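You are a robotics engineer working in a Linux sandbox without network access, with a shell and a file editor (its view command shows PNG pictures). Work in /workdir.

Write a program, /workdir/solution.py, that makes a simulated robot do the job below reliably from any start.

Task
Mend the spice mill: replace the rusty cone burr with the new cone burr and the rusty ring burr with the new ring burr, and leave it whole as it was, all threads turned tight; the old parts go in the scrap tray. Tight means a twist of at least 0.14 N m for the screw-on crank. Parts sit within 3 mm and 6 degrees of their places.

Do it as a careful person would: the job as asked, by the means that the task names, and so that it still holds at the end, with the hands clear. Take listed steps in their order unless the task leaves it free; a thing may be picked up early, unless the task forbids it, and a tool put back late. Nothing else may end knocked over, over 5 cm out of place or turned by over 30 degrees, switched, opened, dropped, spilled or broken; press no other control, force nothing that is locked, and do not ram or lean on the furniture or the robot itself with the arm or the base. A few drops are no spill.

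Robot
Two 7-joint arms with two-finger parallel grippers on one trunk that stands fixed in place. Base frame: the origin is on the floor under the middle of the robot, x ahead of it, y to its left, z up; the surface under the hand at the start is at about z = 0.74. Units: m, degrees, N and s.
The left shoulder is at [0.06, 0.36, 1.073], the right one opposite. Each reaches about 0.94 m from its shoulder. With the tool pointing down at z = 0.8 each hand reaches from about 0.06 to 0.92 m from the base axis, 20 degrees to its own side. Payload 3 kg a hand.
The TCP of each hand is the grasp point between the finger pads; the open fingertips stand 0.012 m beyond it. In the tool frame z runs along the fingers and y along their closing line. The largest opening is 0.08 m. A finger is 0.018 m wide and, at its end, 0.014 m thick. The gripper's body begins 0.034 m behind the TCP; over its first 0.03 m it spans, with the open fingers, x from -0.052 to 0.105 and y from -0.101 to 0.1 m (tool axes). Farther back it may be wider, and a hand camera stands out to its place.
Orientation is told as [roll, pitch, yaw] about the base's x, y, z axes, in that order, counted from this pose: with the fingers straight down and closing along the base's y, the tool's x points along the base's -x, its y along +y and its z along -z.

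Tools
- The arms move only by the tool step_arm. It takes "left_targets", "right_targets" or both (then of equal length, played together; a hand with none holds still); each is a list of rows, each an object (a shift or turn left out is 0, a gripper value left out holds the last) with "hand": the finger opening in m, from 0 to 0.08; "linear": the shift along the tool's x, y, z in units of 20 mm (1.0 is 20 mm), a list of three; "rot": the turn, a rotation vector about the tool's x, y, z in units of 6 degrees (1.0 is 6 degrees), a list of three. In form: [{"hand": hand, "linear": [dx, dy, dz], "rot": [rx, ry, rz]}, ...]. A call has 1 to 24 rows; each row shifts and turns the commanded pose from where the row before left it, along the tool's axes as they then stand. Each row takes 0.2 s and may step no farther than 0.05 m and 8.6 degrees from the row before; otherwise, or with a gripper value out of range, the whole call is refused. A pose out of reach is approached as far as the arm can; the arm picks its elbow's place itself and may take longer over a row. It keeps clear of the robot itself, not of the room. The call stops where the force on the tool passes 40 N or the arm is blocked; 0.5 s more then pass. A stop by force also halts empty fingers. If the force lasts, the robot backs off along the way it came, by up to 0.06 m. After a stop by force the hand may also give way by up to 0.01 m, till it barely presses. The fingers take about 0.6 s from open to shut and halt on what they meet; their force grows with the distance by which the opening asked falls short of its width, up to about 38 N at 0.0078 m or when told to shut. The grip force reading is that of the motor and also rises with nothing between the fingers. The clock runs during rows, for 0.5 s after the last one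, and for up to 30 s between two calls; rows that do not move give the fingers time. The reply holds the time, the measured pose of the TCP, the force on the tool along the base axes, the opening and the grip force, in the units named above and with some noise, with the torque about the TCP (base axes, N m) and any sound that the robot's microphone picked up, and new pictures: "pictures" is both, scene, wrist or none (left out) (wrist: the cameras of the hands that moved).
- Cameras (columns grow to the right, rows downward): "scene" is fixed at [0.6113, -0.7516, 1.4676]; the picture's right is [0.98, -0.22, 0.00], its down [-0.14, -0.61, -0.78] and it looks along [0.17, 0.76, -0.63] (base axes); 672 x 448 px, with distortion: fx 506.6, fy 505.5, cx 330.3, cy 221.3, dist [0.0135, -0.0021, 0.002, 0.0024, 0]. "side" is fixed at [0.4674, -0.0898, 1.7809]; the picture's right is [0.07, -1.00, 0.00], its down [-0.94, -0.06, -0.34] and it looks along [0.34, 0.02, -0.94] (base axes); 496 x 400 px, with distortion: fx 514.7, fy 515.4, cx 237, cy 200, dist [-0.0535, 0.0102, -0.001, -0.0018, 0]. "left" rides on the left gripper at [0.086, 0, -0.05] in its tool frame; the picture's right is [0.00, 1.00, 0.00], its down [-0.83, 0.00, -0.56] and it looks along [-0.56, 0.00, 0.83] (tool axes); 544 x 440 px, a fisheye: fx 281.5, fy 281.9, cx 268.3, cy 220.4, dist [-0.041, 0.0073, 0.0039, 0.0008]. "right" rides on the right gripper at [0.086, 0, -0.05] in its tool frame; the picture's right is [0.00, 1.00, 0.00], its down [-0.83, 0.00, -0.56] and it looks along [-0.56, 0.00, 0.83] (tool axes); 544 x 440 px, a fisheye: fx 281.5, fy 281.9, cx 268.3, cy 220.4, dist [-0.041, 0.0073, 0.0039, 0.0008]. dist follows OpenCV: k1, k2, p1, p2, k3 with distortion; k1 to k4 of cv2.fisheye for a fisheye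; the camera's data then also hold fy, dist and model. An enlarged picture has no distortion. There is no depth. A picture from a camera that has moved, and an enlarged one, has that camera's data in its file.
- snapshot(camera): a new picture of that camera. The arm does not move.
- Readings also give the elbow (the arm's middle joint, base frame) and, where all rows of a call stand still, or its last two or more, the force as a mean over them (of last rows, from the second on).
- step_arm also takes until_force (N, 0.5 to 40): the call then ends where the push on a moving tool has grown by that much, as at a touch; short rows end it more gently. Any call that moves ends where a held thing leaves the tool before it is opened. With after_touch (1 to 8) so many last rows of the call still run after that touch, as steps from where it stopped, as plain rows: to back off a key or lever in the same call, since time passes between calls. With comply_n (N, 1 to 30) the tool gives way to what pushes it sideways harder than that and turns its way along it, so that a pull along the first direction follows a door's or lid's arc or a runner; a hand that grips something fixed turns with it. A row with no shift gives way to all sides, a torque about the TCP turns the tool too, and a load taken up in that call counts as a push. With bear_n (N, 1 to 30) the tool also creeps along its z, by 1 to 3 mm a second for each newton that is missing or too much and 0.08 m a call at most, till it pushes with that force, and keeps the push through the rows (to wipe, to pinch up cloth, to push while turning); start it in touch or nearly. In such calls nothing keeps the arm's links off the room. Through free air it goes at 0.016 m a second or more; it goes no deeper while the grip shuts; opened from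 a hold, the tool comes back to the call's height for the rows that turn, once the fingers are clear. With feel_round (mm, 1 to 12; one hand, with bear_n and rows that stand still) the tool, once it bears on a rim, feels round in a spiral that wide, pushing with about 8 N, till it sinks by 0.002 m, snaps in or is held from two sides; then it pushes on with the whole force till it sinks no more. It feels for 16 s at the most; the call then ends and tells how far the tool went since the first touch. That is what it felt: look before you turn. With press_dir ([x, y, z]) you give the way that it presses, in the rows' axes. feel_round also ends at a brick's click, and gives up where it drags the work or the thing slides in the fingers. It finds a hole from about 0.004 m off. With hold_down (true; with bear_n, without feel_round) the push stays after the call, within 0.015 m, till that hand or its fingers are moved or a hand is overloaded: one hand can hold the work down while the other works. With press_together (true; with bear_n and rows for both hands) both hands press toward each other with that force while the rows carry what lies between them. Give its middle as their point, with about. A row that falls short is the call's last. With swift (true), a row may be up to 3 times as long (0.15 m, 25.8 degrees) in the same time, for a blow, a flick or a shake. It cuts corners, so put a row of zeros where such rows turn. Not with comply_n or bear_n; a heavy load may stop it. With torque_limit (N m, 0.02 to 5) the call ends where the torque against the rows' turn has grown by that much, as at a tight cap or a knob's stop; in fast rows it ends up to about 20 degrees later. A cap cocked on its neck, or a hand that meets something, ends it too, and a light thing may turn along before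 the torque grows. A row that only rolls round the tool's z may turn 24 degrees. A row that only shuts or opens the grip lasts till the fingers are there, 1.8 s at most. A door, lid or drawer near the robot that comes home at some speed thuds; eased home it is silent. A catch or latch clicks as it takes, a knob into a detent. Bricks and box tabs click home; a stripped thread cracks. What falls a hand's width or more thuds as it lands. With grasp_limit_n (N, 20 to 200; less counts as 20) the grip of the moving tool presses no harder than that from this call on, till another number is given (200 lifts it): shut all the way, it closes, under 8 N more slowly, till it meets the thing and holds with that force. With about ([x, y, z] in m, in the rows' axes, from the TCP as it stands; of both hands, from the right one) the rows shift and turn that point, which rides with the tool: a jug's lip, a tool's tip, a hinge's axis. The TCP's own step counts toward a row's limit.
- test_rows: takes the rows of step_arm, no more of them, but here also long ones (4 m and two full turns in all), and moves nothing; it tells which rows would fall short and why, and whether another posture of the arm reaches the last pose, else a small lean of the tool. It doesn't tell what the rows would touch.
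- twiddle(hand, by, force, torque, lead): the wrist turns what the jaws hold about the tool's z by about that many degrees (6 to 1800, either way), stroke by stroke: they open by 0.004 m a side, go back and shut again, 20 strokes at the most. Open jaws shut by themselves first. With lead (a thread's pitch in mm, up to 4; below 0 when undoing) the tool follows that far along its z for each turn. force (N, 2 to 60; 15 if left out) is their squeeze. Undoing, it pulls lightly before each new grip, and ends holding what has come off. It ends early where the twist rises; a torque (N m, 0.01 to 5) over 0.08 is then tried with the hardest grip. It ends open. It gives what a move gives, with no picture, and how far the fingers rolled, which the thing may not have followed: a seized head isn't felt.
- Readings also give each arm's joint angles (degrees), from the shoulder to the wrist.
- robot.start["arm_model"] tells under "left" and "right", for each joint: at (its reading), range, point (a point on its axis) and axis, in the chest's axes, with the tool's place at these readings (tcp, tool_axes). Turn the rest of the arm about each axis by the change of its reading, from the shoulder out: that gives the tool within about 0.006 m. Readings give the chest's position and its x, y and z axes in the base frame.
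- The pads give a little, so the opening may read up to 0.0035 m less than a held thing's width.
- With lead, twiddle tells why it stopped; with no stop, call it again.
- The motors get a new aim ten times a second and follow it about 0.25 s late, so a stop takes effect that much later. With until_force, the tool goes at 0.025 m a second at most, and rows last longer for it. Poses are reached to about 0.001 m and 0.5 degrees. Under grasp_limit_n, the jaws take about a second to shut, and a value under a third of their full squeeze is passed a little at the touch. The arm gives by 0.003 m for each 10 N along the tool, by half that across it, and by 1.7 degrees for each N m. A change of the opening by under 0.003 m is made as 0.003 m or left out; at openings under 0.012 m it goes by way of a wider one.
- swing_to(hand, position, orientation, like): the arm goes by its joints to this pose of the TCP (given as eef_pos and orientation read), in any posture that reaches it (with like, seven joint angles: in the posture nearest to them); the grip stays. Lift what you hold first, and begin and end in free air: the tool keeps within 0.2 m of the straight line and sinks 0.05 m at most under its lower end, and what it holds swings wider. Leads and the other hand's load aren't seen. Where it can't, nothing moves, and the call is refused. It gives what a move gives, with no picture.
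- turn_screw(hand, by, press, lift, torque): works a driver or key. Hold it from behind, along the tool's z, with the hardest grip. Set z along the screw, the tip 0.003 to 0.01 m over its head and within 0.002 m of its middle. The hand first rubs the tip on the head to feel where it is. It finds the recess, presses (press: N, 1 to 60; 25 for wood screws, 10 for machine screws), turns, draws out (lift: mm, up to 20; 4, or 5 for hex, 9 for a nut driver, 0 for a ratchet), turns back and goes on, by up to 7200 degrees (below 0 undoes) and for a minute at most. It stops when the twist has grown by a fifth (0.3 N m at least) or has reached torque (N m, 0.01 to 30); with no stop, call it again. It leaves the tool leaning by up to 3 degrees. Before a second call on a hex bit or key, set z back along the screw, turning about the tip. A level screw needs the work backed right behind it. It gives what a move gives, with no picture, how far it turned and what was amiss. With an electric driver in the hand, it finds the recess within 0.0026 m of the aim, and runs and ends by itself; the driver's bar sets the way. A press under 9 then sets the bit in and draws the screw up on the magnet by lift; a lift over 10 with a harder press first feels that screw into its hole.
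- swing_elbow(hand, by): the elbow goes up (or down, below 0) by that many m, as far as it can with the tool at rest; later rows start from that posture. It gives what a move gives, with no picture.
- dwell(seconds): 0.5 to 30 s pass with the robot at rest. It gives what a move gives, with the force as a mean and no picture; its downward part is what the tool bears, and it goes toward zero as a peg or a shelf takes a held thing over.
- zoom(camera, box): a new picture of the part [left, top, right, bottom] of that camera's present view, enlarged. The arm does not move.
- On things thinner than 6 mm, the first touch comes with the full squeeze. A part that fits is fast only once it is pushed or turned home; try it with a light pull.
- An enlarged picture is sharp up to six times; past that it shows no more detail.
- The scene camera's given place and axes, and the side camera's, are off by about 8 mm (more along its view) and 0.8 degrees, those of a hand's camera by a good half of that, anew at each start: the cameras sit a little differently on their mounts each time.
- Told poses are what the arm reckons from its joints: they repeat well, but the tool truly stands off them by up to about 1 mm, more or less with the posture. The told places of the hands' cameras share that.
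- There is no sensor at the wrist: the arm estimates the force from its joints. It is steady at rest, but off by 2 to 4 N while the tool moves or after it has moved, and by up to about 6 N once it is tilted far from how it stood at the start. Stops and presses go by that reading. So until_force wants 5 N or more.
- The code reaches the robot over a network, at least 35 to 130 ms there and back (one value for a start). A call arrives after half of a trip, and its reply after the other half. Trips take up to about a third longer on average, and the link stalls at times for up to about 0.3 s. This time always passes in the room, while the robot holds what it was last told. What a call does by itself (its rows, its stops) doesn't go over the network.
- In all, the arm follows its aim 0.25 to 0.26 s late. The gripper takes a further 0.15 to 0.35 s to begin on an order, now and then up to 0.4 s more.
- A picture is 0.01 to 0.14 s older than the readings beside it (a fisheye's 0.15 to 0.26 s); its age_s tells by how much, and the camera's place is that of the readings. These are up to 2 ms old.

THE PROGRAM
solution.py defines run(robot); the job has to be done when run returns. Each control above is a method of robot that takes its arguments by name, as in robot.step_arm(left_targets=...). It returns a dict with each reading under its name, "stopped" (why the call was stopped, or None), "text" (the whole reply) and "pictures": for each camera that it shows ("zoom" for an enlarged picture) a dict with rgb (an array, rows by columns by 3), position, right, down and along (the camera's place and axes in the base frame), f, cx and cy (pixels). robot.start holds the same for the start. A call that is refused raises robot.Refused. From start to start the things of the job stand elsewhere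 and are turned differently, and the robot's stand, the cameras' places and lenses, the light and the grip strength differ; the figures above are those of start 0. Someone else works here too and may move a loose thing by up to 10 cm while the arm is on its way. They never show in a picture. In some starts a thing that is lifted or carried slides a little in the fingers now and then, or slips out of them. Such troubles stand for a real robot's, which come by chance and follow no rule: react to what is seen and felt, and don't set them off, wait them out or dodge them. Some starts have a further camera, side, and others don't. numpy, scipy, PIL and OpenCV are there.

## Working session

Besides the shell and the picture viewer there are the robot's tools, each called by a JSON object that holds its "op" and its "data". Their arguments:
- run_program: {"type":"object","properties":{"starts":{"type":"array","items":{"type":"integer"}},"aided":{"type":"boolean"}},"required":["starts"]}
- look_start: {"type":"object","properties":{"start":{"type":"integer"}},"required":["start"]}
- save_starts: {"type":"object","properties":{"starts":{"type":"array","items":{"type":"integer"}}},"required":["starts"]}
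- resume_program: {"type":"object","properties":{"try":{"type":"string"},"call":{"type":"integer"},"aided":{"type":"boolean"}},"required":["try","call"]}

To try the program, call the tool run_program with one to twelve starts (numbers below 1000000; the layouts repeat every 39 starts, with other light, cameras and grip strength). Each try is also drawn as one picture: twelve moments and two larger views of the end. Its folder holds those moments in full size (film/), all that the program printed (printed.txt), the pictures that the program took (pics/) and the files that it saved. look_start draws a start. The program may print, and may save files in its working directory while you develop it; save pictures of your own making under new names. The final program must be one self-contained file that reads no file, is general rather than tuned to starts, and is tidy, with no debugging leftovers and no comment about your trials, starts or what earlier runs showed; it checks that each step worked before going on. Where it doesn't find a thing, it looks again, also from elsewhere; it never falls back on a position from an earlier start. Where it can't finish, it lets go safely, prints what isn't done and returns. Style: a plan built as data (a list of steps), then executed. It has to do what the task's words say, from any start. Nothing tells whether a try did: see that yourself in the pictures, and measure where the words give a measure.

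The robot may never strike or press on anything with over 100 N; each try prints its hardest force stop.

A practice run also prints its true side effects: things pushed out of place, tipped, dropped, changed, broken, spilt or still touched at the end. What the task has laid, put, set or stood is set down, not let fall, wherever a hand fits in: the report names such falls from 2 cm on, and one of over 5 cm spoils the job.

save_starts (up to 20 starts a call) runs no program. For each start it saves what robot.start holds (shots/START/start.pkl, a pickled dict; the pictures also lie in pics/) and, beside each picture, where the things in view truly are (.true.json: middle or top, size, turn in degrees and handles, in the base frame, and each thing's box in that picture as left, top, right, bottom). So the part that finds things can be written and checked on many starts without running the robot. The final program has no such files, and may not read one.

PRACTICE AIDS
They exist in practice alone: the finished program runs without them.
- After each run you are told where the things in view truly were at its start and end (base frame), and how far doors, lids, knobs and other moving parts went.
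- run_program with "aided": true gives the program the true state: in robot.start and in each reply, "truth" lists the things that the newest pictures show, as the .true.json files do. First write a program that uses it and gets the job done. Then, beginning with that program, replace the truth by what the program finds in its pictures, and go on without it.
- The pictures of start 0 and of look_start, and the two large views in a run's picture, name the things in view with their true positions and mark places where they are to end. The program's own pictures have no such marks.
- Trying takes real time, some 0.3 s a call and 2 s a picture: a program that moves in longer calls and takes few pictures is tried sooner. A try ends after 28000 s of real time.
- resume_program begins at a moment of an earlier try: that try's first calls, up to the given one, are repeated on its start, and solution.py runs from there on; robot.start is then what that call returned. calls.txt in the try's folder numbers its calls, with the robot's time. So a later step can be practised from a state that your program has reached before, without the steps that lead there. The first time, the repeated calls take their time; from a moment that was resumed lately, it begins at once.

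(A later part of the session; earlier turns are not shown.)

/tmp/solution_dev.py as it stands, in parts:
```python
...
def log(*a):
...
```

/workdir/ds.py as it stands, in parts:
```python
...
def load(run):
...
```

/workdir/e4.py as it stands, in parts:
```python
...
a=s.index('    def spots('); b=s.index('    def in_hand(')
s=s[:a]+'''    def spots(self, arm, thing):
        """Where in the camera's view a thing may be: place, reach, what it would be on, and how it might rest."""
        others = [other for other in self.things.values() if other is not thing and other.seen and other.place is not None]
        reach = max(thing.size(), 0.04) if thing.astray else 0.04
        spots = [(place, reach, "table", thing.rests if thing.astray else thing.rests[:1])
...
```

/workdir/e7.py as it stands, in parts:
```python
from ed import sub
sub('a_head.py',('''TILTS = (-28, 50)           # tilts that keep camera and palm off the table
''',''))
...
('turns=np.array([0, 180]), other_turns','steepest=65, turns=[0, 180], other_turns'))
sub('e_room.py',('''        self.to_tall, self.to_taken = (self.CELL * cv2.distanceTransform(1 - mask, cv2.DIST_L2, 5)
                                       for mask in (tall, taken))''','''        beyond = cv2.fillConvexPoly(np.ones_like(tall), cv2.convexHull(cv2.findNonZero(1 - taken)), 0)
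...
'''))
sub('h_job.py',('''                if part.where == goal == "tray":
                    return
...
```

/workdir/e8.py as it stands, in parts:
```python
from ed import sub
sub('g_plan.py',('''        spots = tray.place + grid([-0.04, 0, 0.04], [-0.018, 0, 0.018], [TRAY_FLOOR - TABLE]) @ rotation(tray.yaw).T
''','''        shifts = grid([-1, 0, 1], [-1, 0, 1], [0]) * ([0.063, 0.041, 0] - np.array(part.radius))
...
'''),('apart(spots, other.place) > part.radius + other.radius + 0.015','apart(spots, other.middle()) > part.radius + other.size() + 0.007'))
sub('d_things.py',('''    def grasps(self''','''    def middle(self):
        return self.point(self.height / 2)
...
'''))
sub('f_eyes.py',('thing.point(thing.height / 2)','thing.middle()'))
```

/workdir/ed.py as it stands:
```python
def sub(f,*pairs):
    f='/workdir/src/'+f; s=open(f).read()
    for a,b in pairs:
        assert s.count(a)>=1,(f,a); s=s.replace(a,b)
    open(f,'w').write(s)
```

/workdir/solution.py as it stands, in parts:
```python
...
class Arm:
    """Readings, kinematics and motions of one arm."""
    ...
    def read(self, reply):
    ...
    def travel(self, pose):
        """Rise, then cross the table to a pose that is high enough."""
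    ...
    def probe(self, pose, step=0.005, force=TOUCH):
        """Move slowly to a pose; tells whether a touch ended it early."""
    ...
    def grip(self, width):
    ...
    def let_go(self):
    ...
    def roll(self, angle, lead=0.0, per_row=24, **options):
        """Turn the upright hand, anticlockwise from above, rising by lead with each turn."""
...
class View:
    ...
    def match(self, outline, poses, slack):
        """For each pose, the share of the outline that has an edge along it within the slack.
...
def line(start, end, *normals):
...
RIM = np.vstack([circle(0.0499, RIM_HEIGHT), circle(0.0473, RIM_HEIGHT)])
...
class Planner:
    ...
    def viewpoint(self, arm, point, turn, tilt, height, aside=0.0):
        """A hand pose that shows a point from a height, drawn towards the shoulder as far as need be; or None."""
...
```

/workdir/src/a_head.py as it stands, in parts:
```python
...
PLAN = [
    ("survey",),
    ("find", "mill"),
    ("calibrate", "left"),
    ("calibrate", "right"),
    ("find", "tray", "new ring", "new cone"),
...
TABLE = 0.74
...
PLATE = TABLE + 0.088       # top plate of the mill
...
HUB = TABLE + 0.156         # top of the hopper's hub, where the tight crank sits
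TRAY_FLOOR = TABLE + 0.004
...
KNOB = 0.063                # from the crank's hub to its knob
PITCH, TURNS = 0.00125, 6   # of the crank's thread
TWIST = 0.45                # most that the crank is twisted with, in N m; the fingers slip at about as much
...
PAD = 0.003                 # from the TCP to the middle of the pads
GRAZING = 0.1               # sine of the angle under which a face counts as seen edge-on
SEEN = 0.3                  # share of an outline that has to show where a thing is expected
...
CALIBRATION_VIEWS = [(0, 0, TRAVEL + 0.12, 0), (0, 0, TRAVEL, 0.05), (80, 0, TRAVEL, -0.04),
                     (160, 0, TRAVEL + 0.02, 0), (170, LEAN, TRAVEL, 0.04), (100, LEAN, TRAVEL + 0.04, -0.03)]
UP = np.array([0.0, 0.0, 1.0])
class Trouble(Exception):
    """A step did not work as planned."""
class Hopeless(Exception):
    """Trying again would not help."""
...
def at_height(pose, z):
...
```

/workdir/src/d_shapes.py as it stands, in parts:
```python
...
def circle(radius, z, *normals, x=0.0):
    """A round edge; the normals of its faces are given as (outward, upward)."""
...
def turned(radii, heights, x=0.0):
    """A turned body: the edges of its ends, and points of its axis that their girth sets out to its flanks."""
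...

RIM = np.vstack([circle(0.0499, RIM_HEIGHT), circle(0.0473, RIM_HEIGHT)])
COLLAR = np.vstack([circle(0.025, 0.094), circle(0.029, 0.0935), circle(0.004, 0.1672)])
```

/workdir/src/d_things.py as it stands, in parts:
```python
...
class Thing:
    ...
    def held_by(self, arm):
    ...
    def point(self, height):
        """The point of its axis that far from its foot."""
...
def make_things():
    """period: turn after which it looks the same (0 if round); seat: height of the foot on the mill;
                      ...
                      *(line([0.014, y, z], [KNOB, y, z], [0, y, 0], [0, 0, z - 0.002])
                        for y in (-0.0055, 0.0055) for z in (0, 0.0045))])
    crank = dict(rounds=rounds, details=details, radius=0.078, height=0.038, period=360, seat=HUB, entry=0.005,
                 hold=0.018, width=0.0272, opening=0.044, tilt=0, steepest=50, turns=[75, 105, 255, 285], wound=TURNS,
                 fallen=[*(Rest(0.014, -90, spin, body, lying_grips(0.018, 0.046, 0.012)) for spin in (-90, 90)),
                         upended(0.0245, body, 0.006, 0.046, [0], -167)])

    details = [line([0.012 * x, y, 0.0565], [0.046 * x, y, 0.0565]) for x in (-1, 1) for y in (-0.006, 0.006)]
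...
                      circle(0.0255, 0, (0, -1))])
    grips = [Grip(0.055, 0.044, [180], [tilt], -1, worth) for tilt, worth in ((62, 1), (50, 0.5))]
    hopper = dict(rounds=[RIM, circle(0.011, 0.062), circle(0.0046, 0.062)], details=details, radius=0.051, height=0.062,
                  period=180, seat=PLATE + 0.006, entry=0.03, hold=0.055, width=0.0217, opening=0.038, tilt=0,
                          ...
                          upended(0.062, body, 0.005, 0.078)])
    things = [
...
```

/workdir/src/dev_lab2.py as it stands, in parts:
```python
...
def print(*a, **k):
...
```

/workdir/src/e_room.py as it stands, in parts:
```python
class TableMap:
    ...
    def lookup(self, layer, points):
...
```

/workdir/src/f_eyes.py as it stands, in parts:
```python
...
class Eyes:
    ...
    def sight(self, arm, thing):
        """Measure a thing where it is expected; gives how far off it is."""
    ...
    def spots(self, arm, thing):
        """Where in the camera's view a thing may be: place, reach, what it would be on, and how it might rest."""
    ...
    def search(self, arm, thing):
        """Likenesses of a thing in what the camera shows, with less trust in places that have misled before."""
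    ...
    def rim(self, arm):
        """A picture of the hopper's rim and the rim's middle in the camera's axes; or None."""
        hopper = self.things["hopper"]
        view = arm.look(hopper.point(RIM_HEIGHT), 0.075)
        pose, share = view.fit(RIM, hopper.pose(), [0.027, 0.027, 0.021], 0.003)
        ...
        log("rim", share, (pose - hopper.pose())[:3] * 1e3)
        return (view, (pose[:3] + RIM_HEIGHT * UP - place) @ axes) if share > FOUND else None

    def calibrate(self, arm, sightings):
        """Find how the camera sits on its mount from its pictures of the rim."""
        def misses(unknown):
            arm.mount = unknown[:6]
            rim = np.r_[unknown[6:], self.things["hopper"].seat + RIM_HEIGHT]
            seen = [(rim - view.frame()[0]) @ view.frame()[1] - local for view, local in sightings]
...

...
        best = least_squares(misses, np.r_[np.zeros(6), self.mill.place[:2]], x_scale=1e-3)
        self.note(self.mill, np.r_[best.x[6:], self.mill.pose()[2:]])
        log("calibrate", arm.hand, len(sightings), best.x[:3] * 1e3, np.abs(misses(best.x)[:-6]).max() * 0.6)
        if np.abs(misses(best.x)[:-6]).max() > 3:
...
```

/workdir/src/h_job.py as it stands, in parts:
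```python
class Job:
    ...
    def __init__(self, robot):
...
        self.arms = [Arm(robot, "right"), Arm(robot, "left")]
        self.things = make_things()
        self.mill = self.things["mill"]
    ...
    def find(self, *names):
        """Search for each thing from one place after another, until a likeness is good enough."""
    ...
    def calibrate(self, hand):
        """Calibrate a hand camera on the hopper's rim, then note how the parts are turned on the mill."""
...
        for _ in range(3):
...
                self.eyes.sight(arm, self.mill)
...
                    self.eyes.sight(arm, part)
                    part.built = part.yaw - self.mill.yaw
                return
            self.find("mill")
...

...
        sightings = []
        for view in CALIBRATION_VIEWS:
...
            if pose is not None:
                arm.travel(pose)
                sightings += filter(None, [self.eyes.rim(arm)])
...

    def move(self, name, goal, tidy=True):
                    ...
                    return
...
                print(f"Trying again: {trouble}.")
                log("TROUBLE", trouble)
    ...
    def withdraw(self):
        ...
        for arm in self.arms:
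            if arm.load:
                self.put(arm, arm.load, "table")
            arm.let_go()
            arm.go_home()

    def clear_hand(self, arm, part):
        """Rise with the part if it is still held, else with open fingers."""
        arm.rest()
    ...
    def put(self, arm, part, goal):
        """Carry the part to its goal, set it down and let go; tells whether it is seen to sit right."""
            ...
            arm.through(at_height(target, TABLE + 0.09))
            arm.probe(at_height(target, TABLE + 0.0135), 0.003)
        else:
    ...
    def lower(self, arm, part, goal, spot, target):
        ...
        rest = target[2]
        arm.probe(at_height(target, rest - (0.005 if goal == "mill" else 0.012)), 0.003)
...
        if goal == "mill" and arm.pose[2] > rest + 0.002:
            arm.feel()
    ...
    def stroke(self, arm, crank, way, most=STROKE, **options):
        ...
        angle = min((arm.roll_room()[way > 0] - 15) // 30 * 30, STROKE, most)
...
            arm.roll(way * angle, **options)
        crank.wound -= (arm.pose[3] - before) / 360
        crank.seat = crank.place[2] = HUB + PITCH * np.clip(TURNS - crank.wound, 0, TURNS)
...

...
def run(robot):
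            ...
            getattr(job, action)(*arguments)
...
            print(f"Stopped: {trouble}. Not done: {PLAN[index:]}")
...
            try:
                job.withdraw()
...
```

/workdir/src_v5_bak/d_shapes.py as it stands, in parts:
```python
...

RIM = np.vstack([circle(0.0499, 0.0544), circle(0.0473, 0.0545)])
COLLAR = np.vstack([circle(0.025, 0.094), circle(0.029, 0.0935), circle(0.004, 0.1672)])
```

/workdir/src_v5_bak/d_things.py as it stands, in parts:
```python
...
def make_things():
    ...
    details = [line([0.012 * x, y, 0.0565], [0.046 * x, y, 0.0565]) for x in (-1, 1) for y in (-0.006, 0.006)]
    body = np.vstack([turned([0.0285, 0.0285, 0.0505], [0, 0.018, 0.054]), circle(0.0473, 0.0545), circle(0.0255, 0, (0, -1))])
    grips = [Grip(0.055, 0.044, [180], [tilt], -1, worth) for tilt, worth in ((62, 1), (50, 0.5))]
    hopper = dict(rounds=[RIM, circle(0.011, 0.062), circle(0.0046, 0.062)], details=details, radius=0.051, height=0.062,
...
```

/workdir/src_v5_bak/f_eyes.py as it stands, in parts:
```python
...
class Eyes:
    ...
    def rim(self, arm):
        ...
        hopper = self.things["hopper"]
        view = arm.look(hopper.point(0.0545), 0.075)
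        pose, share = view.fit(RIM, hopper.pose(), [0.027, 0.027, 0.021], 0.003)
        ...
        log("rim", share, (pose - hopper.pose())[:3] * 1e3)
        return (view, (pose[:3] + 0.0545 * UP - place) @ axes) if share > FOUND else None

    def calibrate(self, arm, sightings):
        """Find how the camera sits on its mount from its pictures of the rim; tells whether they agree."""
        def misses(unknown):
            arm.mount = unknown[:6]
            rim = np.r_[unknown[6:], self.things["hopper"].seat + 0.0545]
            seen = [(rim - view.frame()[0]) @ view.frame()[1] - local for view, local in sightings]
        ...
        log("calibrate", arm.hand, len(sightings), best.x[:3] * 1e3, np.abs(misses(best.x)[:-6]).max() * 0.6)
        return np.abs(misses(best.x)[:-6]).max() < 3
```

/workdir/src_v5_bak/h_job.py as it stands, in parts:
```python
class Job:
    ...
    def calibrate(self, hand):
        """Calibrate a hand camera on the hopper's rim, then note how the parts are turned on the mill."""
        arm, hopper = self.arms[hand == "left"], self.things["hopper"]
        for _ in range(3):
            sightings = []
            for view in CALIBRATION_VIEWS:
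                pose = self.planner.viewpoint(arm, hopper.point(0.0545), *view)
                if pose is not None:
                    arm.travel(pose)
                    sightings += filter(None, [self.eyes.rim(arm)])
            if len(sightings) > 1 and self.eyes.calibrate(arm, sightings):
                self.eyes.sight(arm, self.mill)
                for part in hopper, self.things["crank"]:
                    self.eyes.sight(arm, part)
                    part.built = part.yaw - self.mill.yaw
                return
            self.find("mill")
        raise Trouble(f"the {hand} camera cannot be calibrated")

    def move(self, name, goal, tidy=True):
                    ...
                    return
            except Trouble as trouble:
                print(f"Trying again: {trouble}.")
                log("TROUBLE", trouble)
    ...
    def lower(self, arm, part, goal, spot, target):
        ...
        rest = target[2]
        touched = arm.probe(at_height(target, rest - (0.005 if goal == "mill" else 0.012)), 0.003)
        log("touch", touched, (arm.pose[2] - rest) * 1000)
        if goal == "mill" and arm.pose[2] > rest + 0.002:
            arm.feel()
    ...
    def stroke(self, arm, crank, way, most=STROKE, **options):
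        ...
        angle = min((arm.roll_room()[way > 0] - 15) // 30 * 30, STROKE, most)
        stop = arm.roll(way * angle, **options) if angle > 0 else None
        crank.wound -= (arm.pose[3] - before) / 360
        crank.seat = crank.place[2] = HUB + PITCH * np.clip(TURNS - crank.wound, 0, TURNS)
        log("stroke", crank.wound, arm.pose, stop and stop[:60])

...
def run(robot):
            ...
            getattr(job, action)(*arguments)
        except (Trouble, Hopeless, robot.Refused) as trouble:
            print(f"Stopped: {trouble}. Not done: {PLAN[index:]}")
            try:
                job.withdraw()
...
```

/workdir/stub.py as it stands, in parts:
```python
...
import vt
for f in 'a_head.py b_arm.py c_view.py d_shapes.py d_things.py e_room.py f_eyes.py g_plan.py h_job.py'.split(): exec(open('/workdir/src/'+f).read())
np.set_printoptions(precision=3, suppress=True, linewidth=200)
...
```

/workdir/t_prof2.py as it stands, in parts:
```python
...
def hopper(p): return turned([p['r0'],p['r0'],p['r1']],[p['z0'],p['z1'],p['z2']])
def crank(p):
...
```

```bash
cd /workdir && python3 - <<'EOF'
from ed import sub
sub('h_job.py',
("""        self.arms = [Arm(robot, "right"), Arm(robot, "left")]
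        self.things = make_things()""",
"""        self.robot = robot
        self.arms = [Arm(robot, "right"), Arm(robot, "left")]
        self.things = make_things()"""),
("""        arm, hopper = self.arms[hand == "left"], self.things["hopper"]
        for _ in range(3):
            sightings = []
            for view in CALIBRATION_VIEWS:
                pose = self.planner.viewpoint(arm, hopper.point(0.0545), *view)
                if pose is not None:
                    arm.travel(pose)
                    sightings += filter(None, [self.eyes.rim(arm)])
            if len(sightings) > 1 and self.eyes.calibrate(arm, sightings):
                self.eyes.sight(arm, self.mill)
                for part in hopper, self.things["crank"]:
                    self.eyes.sight(arm, part)
                    part.built = part.yaw - self.mill.yaw
                return
            self.find("mill")
        raise Trouble(f"the {hand} camera cannot be calibrated")
""",
"""        arm = self.arms[hand == "left"]
        for _ in range(3):
            with suppress(Trouble):
                self.eyes.calibrate(arm, self.rim_sightings(arm))
                self.eyes.sight(arm, self.mill)
                for part in self.things["hopper"], self.things["crank"]:
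                    self.eyes.sight(arm, part)
                    part.built = part.yaw - self.mill.yaw
                return
            self.find("mill")
        raise Hopeless(f"the {hand} camera cannot be calibrated")

    def rim_sightings(self, arm):
        sightings = []
        for view in CALIBRATION_VIEWS:
            pose = self.planner.viewpoint(arm, self.things["hopper"].point(RIM_HEIGHT), *view)
            if pose is not None:
                arm.travel(pose)
                sightings += filter(None, [self.eyes.rim(arm)])
        return sightings
"""),
("            except Trouble as trouble:\n                print(f\"Trying", "            except (Trouble, self.robot.Refused) as trouble:\n                print(f\"Trying"),
("""        touched = arm.probe(at_height(target, rest - (0.005 if goal == "mill" else 0.012)), 0.003)
        log("touch", touched, (arm.pose[2] - rest) * 1000)
""","""        arm.probe(at_height(target, rest - (0.005 if goal == "mill" else 0.012)), 0.003)
        log("touch", (arm.pose[2] - rest) * 1000)
"""),
("""        stop = arm.roll(way * angle, **options) if angle > 0 else None
""","""        if angle > 0:
            arm.roll(way * angle, **options)
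"""),
("""log("stroke", crank.wound, arm.pose, stop and stop[:60])""","""log("stroke", crank.wound, arm.pose)"""),
("""        except (Trouble, Hopeless, robot.Refused) as trouble:
            print(f"Stopped: {trouble}. Not done: {PLAN[index:]}")
""","""        except Exception as trouble:    # whatever the cause, nothing may stay in the hands
            print(f"Stopped: {trouble}. Not done: {PLAN[index:]}")
            log("STOPPED", __import__("traceback").format_exc())
"""),
)
sub('f_eyes.py',
("""        \"\"\"Find how the camera sits on its mount from its pictures of the rim; tells whether they agree.\"\"\"
""","""        \"\"\"Find how the camera sits on its mount from its pictures of the rim.\"\"\"
"""),
("""        best = least_squares(misses,""","""        if len(sightings) < 2:
            raise Trouble("the hopper's rim does not show")
        best = least_squares(misses,"""),
("""        return np.abs(misses(best.x)[:-6]).max() < 3
""","""        if np.abs(misses(best.x)[:-6]).max() > 3:
            raise Trouble("the pictures of the rim disagree")
"""),
("hopper.point(0.0545)","hopper.point(RIM_HEIGHT)"),
("pose[:3] + 0.0545 * UP","pose[:3] + RIM_HEIGHT * UP"),
(".seat + 0.0545]",".seat + RIM_HEIGHT]"),
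)
sub('a_head.py',
("TRAY_FLOOR = TABLE + 0.004\n","TRAY_FLOOR = TABLE + 0.004\nRIM_HEIGHT = 0.0545         # of the hopper's rim over its foot\n"),
("PITCH, TURNS = 0.00125, 6    # of","PITCH, TURNS = 0.00125, 6   # of"))
sub('d_shapes.py',("circle(0.0499, 0.0544), circle(0.0473, 0.0545)","circle(0.0499, RIM_HEIGHT), circle(0.0473, RIM_HEIGHT)"))
sub('d_things.py',
("""    body = np.vstack([turned([0.0285, 0.0285, 0.0505], [0, 0.018, 0.054]), circle(0.0473, 0.0545), circle(0.0255, 0, (0, -1))])
""","""    body = np.vstack([turned([0.0285, 0.0285, 0.0505], [0, 0.018, 0.054]), circle(0.0473, RIM_HEIGHT),
                      circle(0.0255, 0, (0, -1))])
"""))
EOF
cat > mkfinal.py <<'EOF'
"""Builds solution.py without the practice log, and lists unused names and long lines."""
import ast, re, collections
parts = "a_head b_arm c_view d_shapes d_things e_room f_eyes g_plan h_job".split()
text = "".join(open(f"/workdir/src/{p}.py").read() for p in parts)
text = "".join(l for l in text.splitlines(True) if not re.match(r"\s*(if share > 0.35: )?log\(", l))
text = text.rstrip("\n") + "\n"
assert not re.search(r"(?<![\w.])(log|truth)\(", text)
open("/workdir/solution.py", "w").write(text)
tree = ast.parse(text)
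words = collections.Counter(re.findall(r"[A-Za-z_]\w*", text))
for node in ast.walk(tree):
    if isinstance(node, (ast.FunctionDef, ast.ClassDef)) and words[node.name] < 2 and node.name != "run":
        print("unused def", node.name)
    if isinstance(node, ast.FunctionDef):
        stored = {n.id for n in ast.walk(node) if isinstance(n, ast.Name) and isinstance(n.ctx, ast.Store)}
        stored |= {a.arg for a in node.args.args}
        loaded = {n.id for n in ast.walk(node) if isinstance(n, ast.Name) and isinstance(n.ctx, ast.Load)}
        for name in stored - loaded - {"_", "self"}: print("unused local", node.name, name)
    if isinstance(node, ast.Name) and isinstance(node.ctx, ast.Store) and words[node.id] < 2: print("unused", node.id)
    if isinstance(node, ast.Attribute) and isinstance(node.ctx, ast.Store) and words[node.attr] < 2: print("unused attr", node.attr)
for i, l in enumerate(text.splitlines(), 1):
    if len(l) > 120: print("long", i, len(l), l.strip())
print(len(text.splitlines()), "lines")
EOF
python3 mkfinal.py
```

```text
long 588 121 details = [circle(0.0105, 0.034, x=KNOB), *(line([0.015, y, 0.0025], [0.052, y, 0.0025]) for y in (-0.0067, 0.0067))]
long 602 121 hopper = dict(rounds=[RIM, circle(0.011, 0.062), circle(0.0046, 0.062)], details=details, radius=0.051, height=0.062,
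long 677 129 _, patches = cv2.connectedComponents(cv2.morphologyEx(np.uint8(self.pale & ~self.bare), cv2.MORPH_OPEN, np.ones((7, 7))))
long 798 123 others = [other for other in self.things.values() if other is not thing and other.seen and other.place is not None]
long 947 121 merit += np.minimum(spots[:, 0] - 0.48, 0) + 0.3 * np.minimum(self.table.lookup(self.table.to_edge, spots), 0.25)
long 982 122 ways = [(grip, "table") for grip in grips] + [(grip._replace(worth=4 * grip.worth), part.goal) for grip in direct]
1312 lines
```

```bash
cd /workdir && python3 - <<'EOF'
from ed import sub
sub('d_things.py',
("""    details = [circle(0.0105, 0.034, x=KNOB), *(line([0.015, y, 0.0025], [0.052, y, 0.0025]) for y in (-0.0067, 0.0067))]
""","""    details = [circle(0.0105, 0.034, x=KNOB),
               *(line([0.015, y, 0.0025], [0.052, y, 0.0025]) for y in (-0.0067, 0.0067))]
"""),
("""    hopper = dict(rounds=[RIM, circle(0.011, 0.062), circle(0.0046, 0.062)], details=details, radius=0.051, height=0.062,
                  period=180, seat=PLATE + 0.006, entry=0.03, hold=0.055, width=0.0217, opening=0.038, tilt=0,
                  steepest=65, turns=[0, 180], other_turns=[0, 180, -20, 20, 160, 200],
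""","""    rounds = [RIM, circle(0.011, 0.062), circle(0.0046, 0.062)]
    hopper = dict(rounds=rounds, details=details, radius=0.051, height=0.062, period=180, seat=PLATE + 0.006,
                  entry=0.03, hold=0.055, width=0.0217, opening=0.038, tilt=0, steepest=65, turns=[0, 180],
                  other_turns=[0, 180, -20, 20, 160, 200],
"""))
sub('e_room.py',
("""        _, patches = cv2.connectedComponents(cv2.morphologyEx(np.uint8(self.pale & ~self.bare), cv2.MORPH_OPEN, np.ones((7, 7))))
""","""        pale = cv2.morphologyEx(np.uint8(self.pale & ~self.bare), cv2.MORPH_OPEN, np.ones((7, 7)))
        _, patches = cv2.connectedComponents(pale)
"""))
sub('f_eyes.py',
("""        others = [other for other in self.things.values() if other is not thing and other.seen and other.place is not None]
""","""        others = [other for other in self.things.values()
                  if other is not thing and other.seen and other.place is not None]
"""))
sub('g_plan.py',
("""        merit += np.minimum(spots[:, 0] - 0.48, 0) + 0.3 * np.minimum(self.table.lookup(self.table.to_edge, spots), 0.25)
""","""        merit += np.minimum(spots[:, 0] - 0.48, 0)
        merit += 0.3 * np.minimum(self.table.lookup(self.table.to_edge, spots), 0.25)
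"""),
("""        ways = [(grip, "table") for grip in grips] + [(grip._replace(worth=4 * grip.worth), part.goal) for grip in direct]
""","""        ways = [(grip, "table") for grip in grips]
        ways += [(grip._replace(worth=4 * grip.worth), part.goal) for grip in direct]
"""))
sub('h_job.py',
("""            if arm.load:
                self.put(arm, arm.load, "table")
            arm.let_go()
""","""            if arm.load:
                with suppress(Trouble):
                    self.put(arm, arm.load, "table")
            if arm.load and arm.load.held_by(arm):
                arm.probe(at_height(arm.pose, TABLE + FINGERTIPS))
            arm.let_go()
"""),
("arm.probe(at_height(target, TABLE + 0.0135), 0.003)","arm.probe(at_height(target, TABLE + FINGERTIPS), 0.003)"),
("""print(f"Stopped: {trouble}. Not done: {PLAN[index:]}")""",
 """print(f"Stopped: {trouble}. Not done:", *PLAN[index:], sep="\\n")"""))
sub('a_head.py',
("GRAZING =","FINGERTIPS = 0.0135         # height of the pads at which the fingertips just clear a surface\nGRAZING ="))
EOF
python3 mkfinal.py && python3 -c "import solution" && sed -n '/^def run/,$p' solution.py && cp solution.py final_v1.py && rm -rf src_v6_bak && cp -r src src_v6_bak
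```

```text
1322 lines
def run(robot):
    job = Job(robot)
    for index, (action, *arguments) in enumerate(PLAN):
        try:
            getattr(job, action)(*arguments)
        except Exception as trouble:    # whatever the cause, nothing may stay in the hands
            print(f"Stopped: {trouble}. Not done:", *PLAN[index:], sep="\n")
            try:
                job.withdraw()
            except (Trouble, robot.Refused) as further:
                print(f"The hands could not be taken away: {further}.")
            return
    print("The mill is mended.")
```

{"op": "run_program", "data": {"starts": [20,21,22,23,24,25,26,27,28,29]}}

```text
start 20: the program ran to its end; ended at 698 s after 463 calls; force stops 0; side effects: none; picture: runs/045_start20/film.png
truly, at the start (base frame, m): spice mill middle [0.521, -0.04, 0.824], turned -164.0 degrees; new cone burr middle [0.657, -0.074, 0.761], turned -167.0 degrees; new ring burr middle [0.518, -0.213, 0.752], turned -123.0 degrees; hopper middle [0.522, -0.043, 0.865], turned -164.0 degrees; screw-on crank middle [0.531, -0.072, 0.915], turned -164.0 degrees; rusty cone burr middle [0.522, -0.043, 0.849], turned -164.0 degrees; rusty ring burr middle [0.522, -0.043, 0.84], turned -164.0 degrees; scrap top [0.575, 0.27, 0.744], turned -90.0 degrees; scrap tray middle [0.575, 0.27, 0.752], turned -90.0 degrees
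truly, at the end (base frame, m): spice mill middle [0.522, -0.04, 0.824], turned -164.0 degrees; new cone burr middle [0.522, -0.043, 0.849], turned -167.0 degrees; new ring burr middle [0.523, -0.043, 0.84], turned -123.0 degrees; hopper middle [0.523, -0.044, 0.865], turned -164.0 degrees; screw-on crank middle [0.53, -0.072, 0.915], turned -165.0 degrees; rusty cone burr middle [0.624, 0.296, 0.765], turned -124.0 degrees; rusty ring burr middle [0.574, 0.252, 0.756], turned 116.0 degrees; scrap top [0.575, 0.27, 0.744], turned -90.0 degrees; scrap tray middle [0.575, 0.27, 0.752], turned -90.0 degrees
The mill is mended.

start 21: the program ran to its end; ended at 700 s after 474 calls; force stops 0; side effects: none; picture: runs/045_start21/film.png
truly, at the start (base frame, m): spice mill middle [0.603, -0.025, 0.824], turned -66.0 degrees; new cone burr middle [0.815, -0.128, 0.761], turned -136.0 degrees; new ring burr middle [0.59, -0.162, 0.752], turned -64.0 degrees; hopper middle [0.605, -0.024, 0.865], turned -66.0 degrees; screw-on crank middle [0.633, -0.011, 0.915], turned -66.0 degrees; rusty cone burr middle [0.605, -0.024, 0.849], turned -66.0 degrees; rusty ring burr middle [0.605, -0.024, 0.84], turned -66.0 degrees; scrap top [0.725, 0.32, 0.744], turned -90.0 degrees
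truly, at the end (base frame, m): spice mill middle [0.603, -0.025, 0.824], turned -66.0 degrees; new cone burr middle [0.605, -0.024, 0.849], turned -136.0 degrees; new ring burr middle [0.605, -0.023, 0.84], turned -64.0 degrees; hopper middle [0.605, -0.023, 0.865], turned -66.0 degrees; screw-on crank middle [0.634, -0.013, 0.915], turned -69.0 degrees; rusty cone burr middle [0.677, 0.348, 0.765], turned 75.0 degrees; rusty ring burr middle [0.725, 0.337, 0.756], turned -5.0 degrees; scrap top [0.725, 0.32, 0.744], turned -90.0 degrees
The mill is mended.

start 22: the program ran to its end; ended at 792 s after 519 calls; force stops 0; side effects: none; picture: runs/045_start22/film.png
truly, at the start (base frame, m): spice mill middle [0.598, -0.018, 0.824], turned -57.0 degrees; new cone burr middle [0.741, -0.058, 0.761], turned 70.0 degrees; new ring burr middle [0.695, -0.237, 0.752], turned 51.0 degrees; hopper middle [0.6, -0.017, 0.865], turned -57.0 degrees; screw-on crank middle [0.626, 0.0, 0.915], turned -57.0 degrees; rusty cone burr middle [0.6, -0.017, 0.849], turned -57.0 degrees; rusty ring burr middle [0.6, -0.017, 0.84], turned -57.0 degrees; scrap top [0.625, 0.22, 0.744], turned -90.0 degrees
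truly, at the end (base frame, m): spice mill middle [0.597, -0.018, 0.824], turned -58.0 degrees; new cone burr middle [0.599, -0.017, 0.849], turned 70.0 degrees; new ring burr middle [0.6, -0.016, 0.84], turned 52.0 degrees; hopper middle [0.599, -0.017, 0.865], turned -58.0 degrees; screw-on crank middle [0.626, -0.001, 0.915], turned -59.0 degrees; rusty cone burr middle [0.577, 0.193, 0.765], turned -171.0 degrees; rusty ring burr middle [0.624, 0.237, 0.756], turned 3.0 degrees; scrap top [0.625, 0.22, 0.744], turned -90.0 degrees; scrap tray middle [0.625, 0.22, 0.752], turned -90.0 degrees
Trying again: the right arm was stopped: stopped in row 5 (right hand): the held thing left the tool; the commanded pose is now the measured one.
Trying again: the rusty cone does not come off.
The mill is mended.

start 23: the program ran to its end; ended at 759 s after 501 calls; force stops 0; side effects: none; picture: runs/045_start23/film.png
truly, at the start (base frame, m): spice mill middle [0.538, 0.009, 0.824], turned -76.0 degrees; new cone burr middle [0.741, -0.055, 0.761], turned -93.0 degrees; new ring burr middle [0.567, -0.233, 0.752], turned 18.0 degrees; hopper middle [0.541, 0.01, 0.865], turned -76.0 degrees; screw-on crank middle [0.57, 0.017, 0.915], turned -76.0 degrees; rusty cone burr middle [0.541, 0.01, 0.849], turned -76.0 degrees; rusty ring burr middle [0.541, 0.01, 0.84], turned -76.0 degrees; scrap top [0.575, 0.37, 0.744], turned -90.0 degrees; scrap tray middle [0.575, 0.37, 0.752], turned -90.0 degrees
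truly, at the end (base frame, m): spice mill middle [0.538, 0.009, 0.824], turned -76.0 degrees; new cone burr middle [0.541, 0.009, 0.849], turned -95.0 degrees; new ring burr middle [0.542, 0.01, 0.84], turned 15.0 degrees; hopper middle [0.542, 0.009, 0.865], turned -75.0 degrees; screw-on crank middle [0.571, 0.015, 0.915], turned -79.0 degrees; rusty cone burr middle [0.624, 0.395, 0.765], turned -35.0 degrees; rusty ring burr middle [0.576, 0.352, 0.756], turned -157.0 degrees; scrap top [0.576, 0.37, 0.744], turned -90.0 degrees; scrap tray middle [0.576, 0.37, 0.752], turned -90.0 degrees
Trying again: the crank is not where it was.
The mill is mended.

start 24: the program ran to its end; ended at 718 s after 493 calls; force stops 0; side effects: none; picture: runs/045_start24/film.png
truly, at the start (base frame, m): spice mill middle [0.633, -0.001, 0.824], turned -101.0 degrees; new cone burr middle [0.743, -0.192, 0.761], turned 151.0 degrees; new ring burr middle [0.773, -0.104, 0.752], turned -70.0 degrees; hopper middle [0.635, -0.002, 0.865], turned -101.0 degrees; screw-on crank middle [0.665, -0.007, 0.915], turned -101.0 degrees; rusty cone burr middle [0.635, -0.002, 0.849], turned -101.0 degrees; rusty ring burr middle [0.635, -0.002, 0.84], turned -101.0 degrees; scrap top [0.675, 0.27, 0.744], turned -90.0 degrees
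truly, at the end (base frame, m): spice mill middle [0.633, -0.001, 0.824], turned -101.0 degrees; new cone burr middle [0.636, -0.002, 0.849], turned 151.0 degrees; new ring burr middle [0.636, -0.001, 0.84], turned -70.0 degrees; hopper middle [0.636, -0.001, 0.865], turned -101.0 degrees; screw-on crank middle [0.665, -0.008, 0.915], turned -103.0 degrees; rusty cone burr middle [0.627, 0.244, 0.765], turned 88.0 degrees; rusty ring burr middle [0.675, 0.289, 0.756], turned -50.0 degrees; scrap top [0.675, 0.27, 0.744], turned -90.0 degrees; scrap tray middle [0.675, 0.27, 0.752], turned -90.0 degrees
The mill is mended.

start 25: the program ran to its end; ended at 728 s after 487 calls; force stops 0; side effects: none; picture: runs/045_start25/film.png
truly, at the start (base frame, m): spice mill middle [0.67, -0.102, 0.824], turned -84.0 degrees; new cone burr middle [0.557, -0.231, 0.761], turned 123.0 degrees; new ring burr middle [0.675, -0.232, 0.752], turned 82.0 degrees; hopper middle [0.673, -0.102, 0.865], turned -84.0 degrees; screw-on crank middle [0.703, -0.098, 0.915], turned -84.0 degrees; rusty cone burr middle [0.673, -0.102, 0.849], turned -84.0 degrees; rusty ring burr middle [0.673, -0.102, 0.84], turned -84.0 degrees; scrap top [0.725, 0.22, 0.744], turned -90.0 degrees; scrap tray middle [0.725, 0.22, 0.752], turned -90.0 degrees
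truly, at the end (base frame, m): spice mill middle [0.67, -0.102, 0.824], turned -84.0 degrees; new cone burr middle [0.672, -0.101, 0.849], turned 116.0 degrees; new ring burr middle [0.673, -0.101, 0.84], turned 83.0 degrees; hopper middle [0.672, -0.101, 0.865], turned -84.0 degrees; screw-on crank middle [0.703, -0.099, 0.915], turned -86.0 degrees; rusty cone burr middle [0.676, 0.194, 0.765], turned 76.0 degrees; rusty ring burr middle [0.725, 0.239, 0.756], turned -64.0 degrees; scrap top [0.725, 0.22, 0.744], turned -90.0 degrees
Trying again: the new cone is not where it was.
The mill is mended.

start 26: the program ran to its end; ended at 702 s after 462 calls; force stops 0; side effects: none; picture: runs/045_start26/film.png
truly, at the start (base frame, m): spice mill middle [0.631, -0.123, 0.824], turned -137.0 degrees; new cone burr middle [0.806, -0.326, 0.761], turned 10.0 degrees; new ring burr middle [0.742, -0.412, 0.752], turned -33.0 degrees; hopper middle [0.633, -0.125, 0.865], turned -137.0 degrees; screw-on crank middle [0.654, -0.147, 0.915], turned -137.0 degrees; rusty cone burr middle [0.633, -0.125, 0.849], turned -137.0 degrees; rusty ring burr middle [0.633, -0.125, 0.84], turned -137.0 degrees; scrap top [0.725, 0.12, 0.744], turned -90.0 degrees
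truly, at the end (base frame, m): spice mill middle [0.632, -0.123, 0.824], turned -137.0 degrees; new cone burr middle [0.634, -0.125, 0.849], turned 10.0 degrees; new ring burr middle [0.634, -0.126, 0.84], turned -30.0 degrees; hopper middle [0.634, -0.126, 0.865], turned -138.0 degrees; screw-on crank middle [0.654, -0.148, 0.915], turned -138.0 degrees; rusty cone burr middle [0.774, 0.092, 0.765], turned -86.0 degrees; rusty ring burr middle [0.724, 0.136, 0.756], turned -107.0 degrees; scrap top [0.725, 0.12, 0.744], turned -90.0 degrees
The mill is mended.

start 27: the program ran to its end; ended at 768 s after 499 calls; force stops 0; side effects: none; picture: runs/045_start27/film.png
truly, at the start (base frame, m): spice mill middle [0.671, -0.111, 0.824], turned -55.0 degrees; new cone burr middle [0.763, -0.314, 0.761], turned -28.0 degrees; new ring burr middle [0.677, -0.375, 0.752], turned -125.0 degrees; hopper middle [0.674, -0.109, 0.865], turned -55.0 degrees; screw-on crank middle [0.699, -0.092, 0.915], turned -55.0 degrees; rusty cone burr middle [0.674, -0.109, 0.849], turned -55.0 degrees; rusty ring burr middle [0.674, -0.109, 0.84], turned -55.0 degrees; scrap top [0.775, 0.17, 0.744], turned -90.0 degrees; scrap tray middle [0.775, 0.17, 0.752], turned -90.0 degrees
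truly, at the end (base frame, m): spice mill middle [0.671, -0.11, 0.824], turned -55.0 degrees; new cone burr middle [0.674, -0.108, 0.849], turned -29.0 degrees; new ring burr middle [0.674, -0.108, 0.84], turned -125.0 degrees; hopper middle [0.674, -0.108, 0.865], turned -56.0 degrees; screw-on crank middle [0.699, -0.092, 0.915], turned -57.0 degrees; rusty cone burr middle [0.726, 0.143, 0.765], turned 105.0 degrees; rusty ring burr middle [0.775, 0.189, 0.756], turned -35.0 degrees; scrap top [0.775, 0.17, 0.744], turned -90.0 degrees
Trying again: the hopper is not in the right hand.
The mill is mended.

start 28: the program ran to its end; ended at 849 s after 552 calls; force stops 0; side effects: none; picture: runs/045_start28/film.png
truly, at the start (base frame, m): spice mill middle [0.654, -0.124, 0.824], turned -66.0 degrees; new cone burr middle [0.692, -0.419, 0.761], turned -78.0 degrees; new ring burr middle [0.564, -0.351, 0.752], turned 30.0 degrees; hopper middle [0.656, -0.123, 0.865], turned -66.0 degrees; screw-on crank middle [0.684, -0.111, 0.915], turned -66.0 degrees; rusty cone burr middle [0.656, -0.123, 0.849], turned -66.0 degrees; rusty ring burr middle [0.656, -0.123, 0.84], turned -66.0 degrees; scrap top [0.675, 0.12, 0.744], turned -90.0 degrees
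truly, at the end (base frame, m): spice mill middle [0.654, -0.125, 0.824], turned -66.0 degrees; new cone burr middle [0.657, -0.124, 0.849], turned -37.0 degrees; new ring burr middle [0.656, -0.124, 0.84], turned 16.0 degrees; hopper middle [0.657, -0.124, 0.865], turned -66.0 degrees; screw-on crank middle [0.684, -0.112, 0.915], turned -68.0 degrees; rusty cone burr middle [0.625, 0.092, 0.765], turned -118.0 degrees; rusty ring burr middle [0.675, 0.136, 0.756], turned -46.0 degrees; scrap top [0.675, 0.12, 0.744], turned -90.0 degrees
Trying again: the right arm was stopped: stopped in row 5 (right hand): the held thing left the tool; the commanded pose is now the measured one.
Trying again: the right arm was stopped: stopped in row 6 (right hand): the held thing left the tool; the commanded pose is now the measured one.
The mill is mended.

start 29: the program ran to its end; ended at 915 s after 611 calls; force stops 0; side effects: cm cone worn was dropped, not set down; picture: runs/045_start29/film.png
truly, at the start (base frame, m): spice mill middle [0.616, -0.169, 0.824], turned -88.0 degrees; new cone burr middle [0.787, -0.155, 0.761], turned 88.0 degrees; new ring burr middle [0.695, -0.356, 0.752], turned 51.0 degrees; hopper middle [0.619, -0.169, 0.865], turned -88.0 degrees; screw-on crank middle [0.649, -0.168, 0.915], turned -88.0 degrees; rusty cone burr middle [0.619, -0.169, 0.849], turned -88.0 degrees; rusty ring burr middle [0.619, -0.169, 0.84], turned -88.0 degrees; scrap top [0.725, 0.22, 0.744], turned -90.0 degrees; scrap tray middle [0.725, 0.22, 0.752], turned -90.0 degrees
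truly, at the end (base frame, m): spice mill middle [0.616, -0.169, 0.824], turned -88.0 degrees; new cone burr middle [0.619, -0.169, 0.849], turned 88.0 degrees; new ring burr middle [0.619, -0.169, 0.84], turned 51.0 degrees; hopper middle [0.619, -0.168, 0.865], turned -88.0 degrees; screw-on crank middle [0.649, -0.169, 0.915], turned -90.0 degrees; rusty cone burr middle [0.703, 0.252, 0.766], turned -97.0 degrees; rusty ring burr middle [0.736, 0.232, 0.756], turned -67.0 degrees; scrap top [0.751, 0.208, 0.744], turned -96.0 degrees
Trying again: the hopper does not come off.
Trying again: the left arm was stopped: stopped in row 7 (left hand): the held thing left the tool; the commanded pose is now the measured one.
Trying again: the left arm was stopped: stopped in row 9 (left hand): the held thing left the tool; the commanded pose is now the measured one.
The mill is mended.
```

View /workdir/runs/045_start29/film.png

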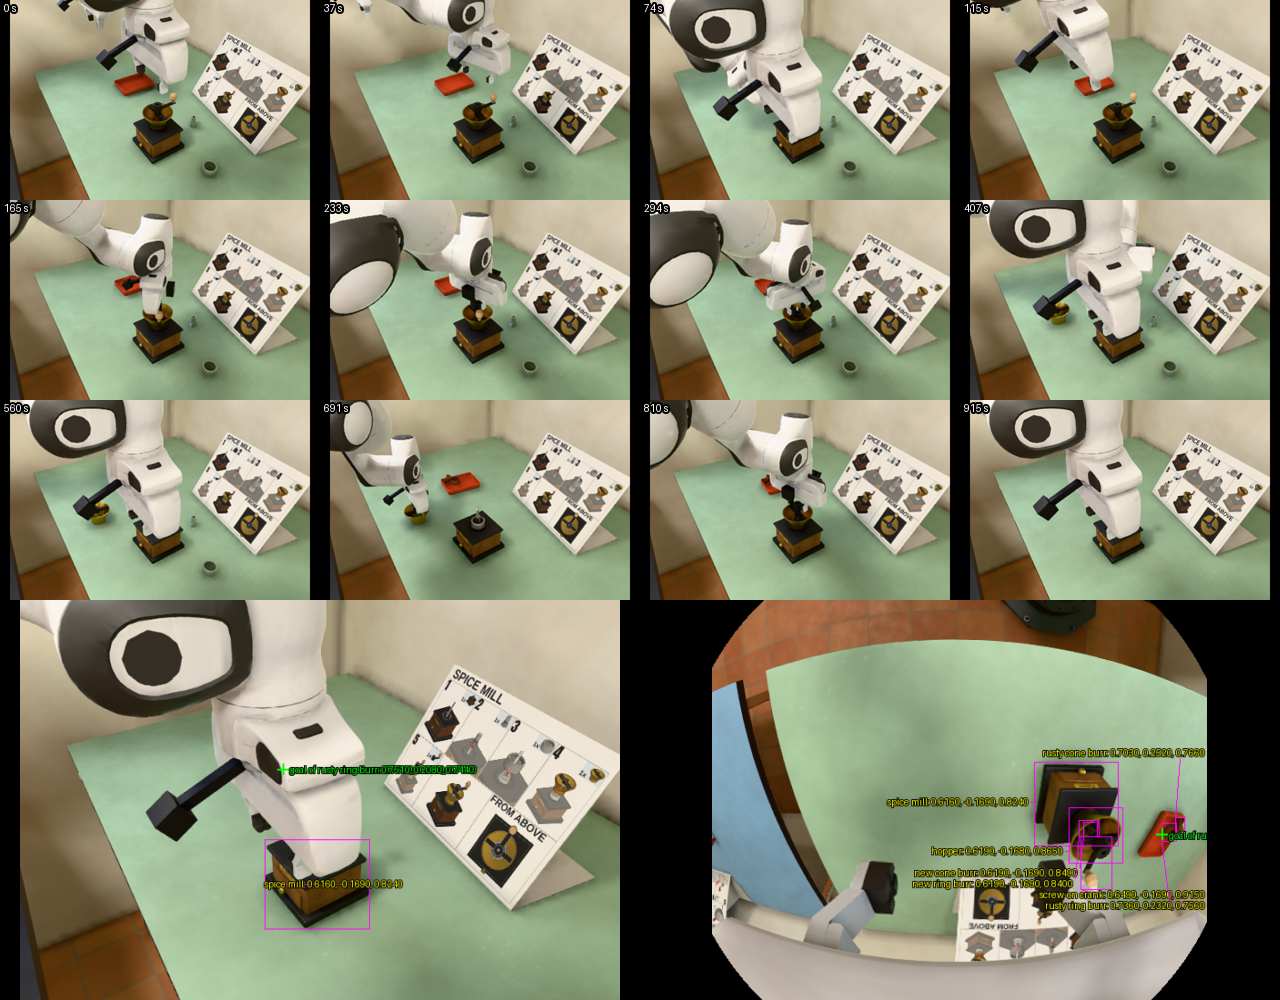

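```bash
cd /workdir && ls runs/045_start29 && ls runs/045_start29/pics | wc -l && head -3 runs/045_start29/calls.txt | cut -c1-250 && grep -n "left the tool" runs/045_start29/calls.txt | cut -c1-250
```

```text
calls.txt
film
film.png
pics
printed.txt
solution.py
322
1 1.5 s step_arm
2 3.3 s step_arm
3 3.4 s snapshot
```

```bash
cd /workdir && cat mont.py | head -30; awk '$2>=335 && $2<=570' runs/045_start29/calls.txt | awk '{printf "%s:%s:%s  ", $1,$2,substr($4,1,4)}'; echo; ls runs/045_start29/pics | grep png | tr '\n' ' ' | cut -c1-3000
```

```text
import sys, cv2, numpy as np
def mont(files, out, cols=3, w=None, labels=True):
    ims=[cv2.imread(f) if isinstance(f,str) else f for f in files]
    W=w or max(i.shape[1] for i in ims)
    ims=[cv2.resize(i,(W,int(i.shape[0]*W/i.shape[1])),interpolation=cv2.INTER_AREA if W<i.shape[1] else cv2.INTER_CUBIC) for i in ims]
    H=max(i.shape[0] for i in ims)
    rows=(len(ims)+cols-1)//cols
    M=np.zeros((rows*H,cols*W,3),np.uint8)
    for k,i in enumerate(ims):
        if labels and isinstance(files[k],str):
            cv2.putText(i,'/'.join(files[k].split('/')[-3:]).replace('/pics','').replace('.png',''),(3,14),0,0.45,(0,255,255),1)
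        M[k//cols*H:k//cols*H+i.shape[0],k%cols*W:(k%cols+1)*W]=i
    cv2.imwrite(out,M)
if __name__=='__main__':
    mont(sys.argv[4:],sys.argv[1],int(sys.argv[2]),int(sys.argv[3]) or None)
241:335.4:step  242:337.6:step  243:338.7:step  244:340.1:step  245:341.5:step  246:341.6:zoom  247:343.7:step  248:346.4:step  249:347.8:step  250:350.1:swin  251:350.3:test  252:355.5:step  253:357.1:step  254:357.2:zoom  255:362.2:step  256:363.4:step  257:363.5:zoom  258:364.9:step  259:366.1:step  260:367.9:step  261:369.1:step  262:370.3:step  263:372.1:step  264:374.0:step  265:376.0:step  266:376.7:test  267:381.3:step  268:381.4:zoom  269:382.5:zoom  270:385.3:step  271:386.5:step  272:387.8:step  273:387.9:zoom  274:389.3:step  275:390.5:step  276:391.7:step  277:393.9:step  278:394.9:step  279:396.5:step  280:397.9:step  281:398.0:zoom  282:400.1:step  283:401.7:test  284:405.1:step  285:406.7:step  286:406.8:zoom  287:410.6:step  288:410.7:zoom  289:412.0:step  290:413.2:step  291:415.0:step  292:416.2:step  293:417.4:step  294:419.0:step  295:423.2:step  296:424.6:step  297:426.2:step  298:428.6:step  299:431.0:swin  300:431.3:test  301:433.3:step  302:435.1:step  303:436.7:step  304:437.9:step  305:438.1:test  306:440.3:step  307:440.4:snap  308:440.8:zoom  309:445.0:test  310:449.8:step  311:451.4:step  312:451.6:zoom  313:453.7:step  314:454.9:step  315:456.1:step  316:456.2:zoom  317:457.6:step  318:458.8:step  319:460.0:step  320:461.8:step  321:463.1:step  322:464.7:step  323:467.0:step  324:468.0:step  325:469.6:step  326:470.9:step  327:471.1:test  328:476.1:step  329:476.2:snap  330:476.6:zoom  331:478.1:zoom  332:481.3:zoom  333:482.8:zoom  334:484.3:zoom  335:485.9:zoom  336:487.2:zoom  337:488.4:test  338:492.2:step  339:492.3:snap  340:492.8:zoom  341:494.1:zoom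  342:497.3:zoom  343:498.7:zoom  344:500.0:zoom  345:501.3:zoom  346:502.7:test  347:504.5:step  348:504.6:snap  349:505.1:zoom  350:506.4:zoom  351:509.6:zoom  352:511.2:zoom  353:512.5:zoom  354:513.9:zoom  355:515.3:zoom  356:516.9:test  357:519.1:step  358:519.2:snap  359:519.7:zoom  360:521.0:zoom  361:524.2:zoom  362:525.6:zoom  363:527.2:zoom  364:528.8:zoom  365:530.2:zoom  366:531.6:test  367:535.4:step  368:535.5:snap  369:535.9:zoom  370:537.4:test  371:540.0:step  372:540.1:snap  373:540.5:zoom  374:542.1:zoom  375:545.3:zoom  376:546.7:zoom  377:548.3:zoom  378:549.7:zoom  379:551.1:zoom  380:552.2:test  381:554.6:step  382:554.7:snap  383:555.1:zoom  384:556.4:zoom  385:559.5:zoom  386:561.1:zoom  387:562.4:zoom  388:563.7:zoom  389:565.2:zoom  390:567.9:step  391:568.9:step  
000_left.png 000_right.png 000_scene.png 000_side.png 003_right.png 004_left.png 005_right.png 006_zoom.png 007_zoom.png 009_zoom.png 010_zoom.png 014_zoom.png 017_zoom.png 021_zoom.png 024_zoom.png 028_zoom.png 035_zoom.png 039_right.png 040_zoom.png 041_zoom.png 042_zoom.png 043_zoom.png 047_right.png 048_zoom.png 049_zoom.png 051_zoom.png 052_zoom.png 053_zoom.png 061_zoom.png 064_zoom.png 068_zoom.png 071_zoom.png 075_zoom.png 078_zoom.png 079_zoom.png 080_zoom.png 082_zoom.png 089_zoom.png 093_zoom.png 096_zoom.png 100_zoom.png 103_zoom.png 107_zoom.png 108_zoom.png 109_zoom.png 110_zoom.png 114_right.png 115_zoom.png 116_right.png 117_zoom.png 118_right.png 119_zoom.png 120_zoom.png 121_zoom.png 122_zoom.png 123_zoom.png 128_zoom.png 130_zoom.png 219_zoom.png 224_zoom.png 232_zoom.png 238_zoom.png 240_zoom.png 256_zoom.png 260_zoom.png 272_zoom.png 274_zoom.png 282_zoom.png 291_zoom.png 294_zoom.png 306_zoom.png 307_zoom.png 312_zoom.png 320_zoom.png 326_zoom.png 328_zoom.png 348_left.png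 349_zoom.png 354_zoom.png 358_zoom.png 372_left.png 373_zoom.png 374_zoom.png 375_zoom.png 376_zoom.png 377_zoom.png 378_zoom.png 379_zoom.png 382_left.png 383_zoom.png 384_zoom.png 385_zoom.png 386_zoom.png 387_zoom.png 388_zoom.png 392_left.png 393_zoom.png 394_zoom.png 395_zoom.png 396_zoom.png 397_zoom.png 398_zoom.png 399_zoom.png 402_left.png 403_zoom.png 404_zoom.png 405_zoom.png 406_zoom.png 407_zoom.png 408_zoom.png 410_zoom.png 413_left.png 414_zoom.png 417_left.png 418_zoom.png 419_zoom.png 420_zoom.png 421_zoom.png 422_zoom.png 423_zoom.png 424_zoom.png 427_left.png 428_zoom.png 429_zoom.png 430_zoom.png 432_zoom.png 433_zoom.png 434_zoom.png 435_zoom.png 441_right.png 442_zoom.png 443_zoom.png 444_zoom.png 445_zoom.png 449_zoom.png 454_zoom.png 464_zoom.png 465_zoom.png 469_zoom.png 479_zoom.png 484_zoom.png 488_zoom.png 501_zoom.png 502_zoom.png 506_zoom.png 513_zoom.png 518_zoom.png 520_zoom.png 531_zoom.png 532_zoom.png 536_zoom.png 543_zoom.png 548_zoom.png 553_zoom.png 563_zoom.png 564_zoom.png 566_zoom.png 632_zoom.png 642_zoom.png 652_zoom.png 660_zoom.png 
```

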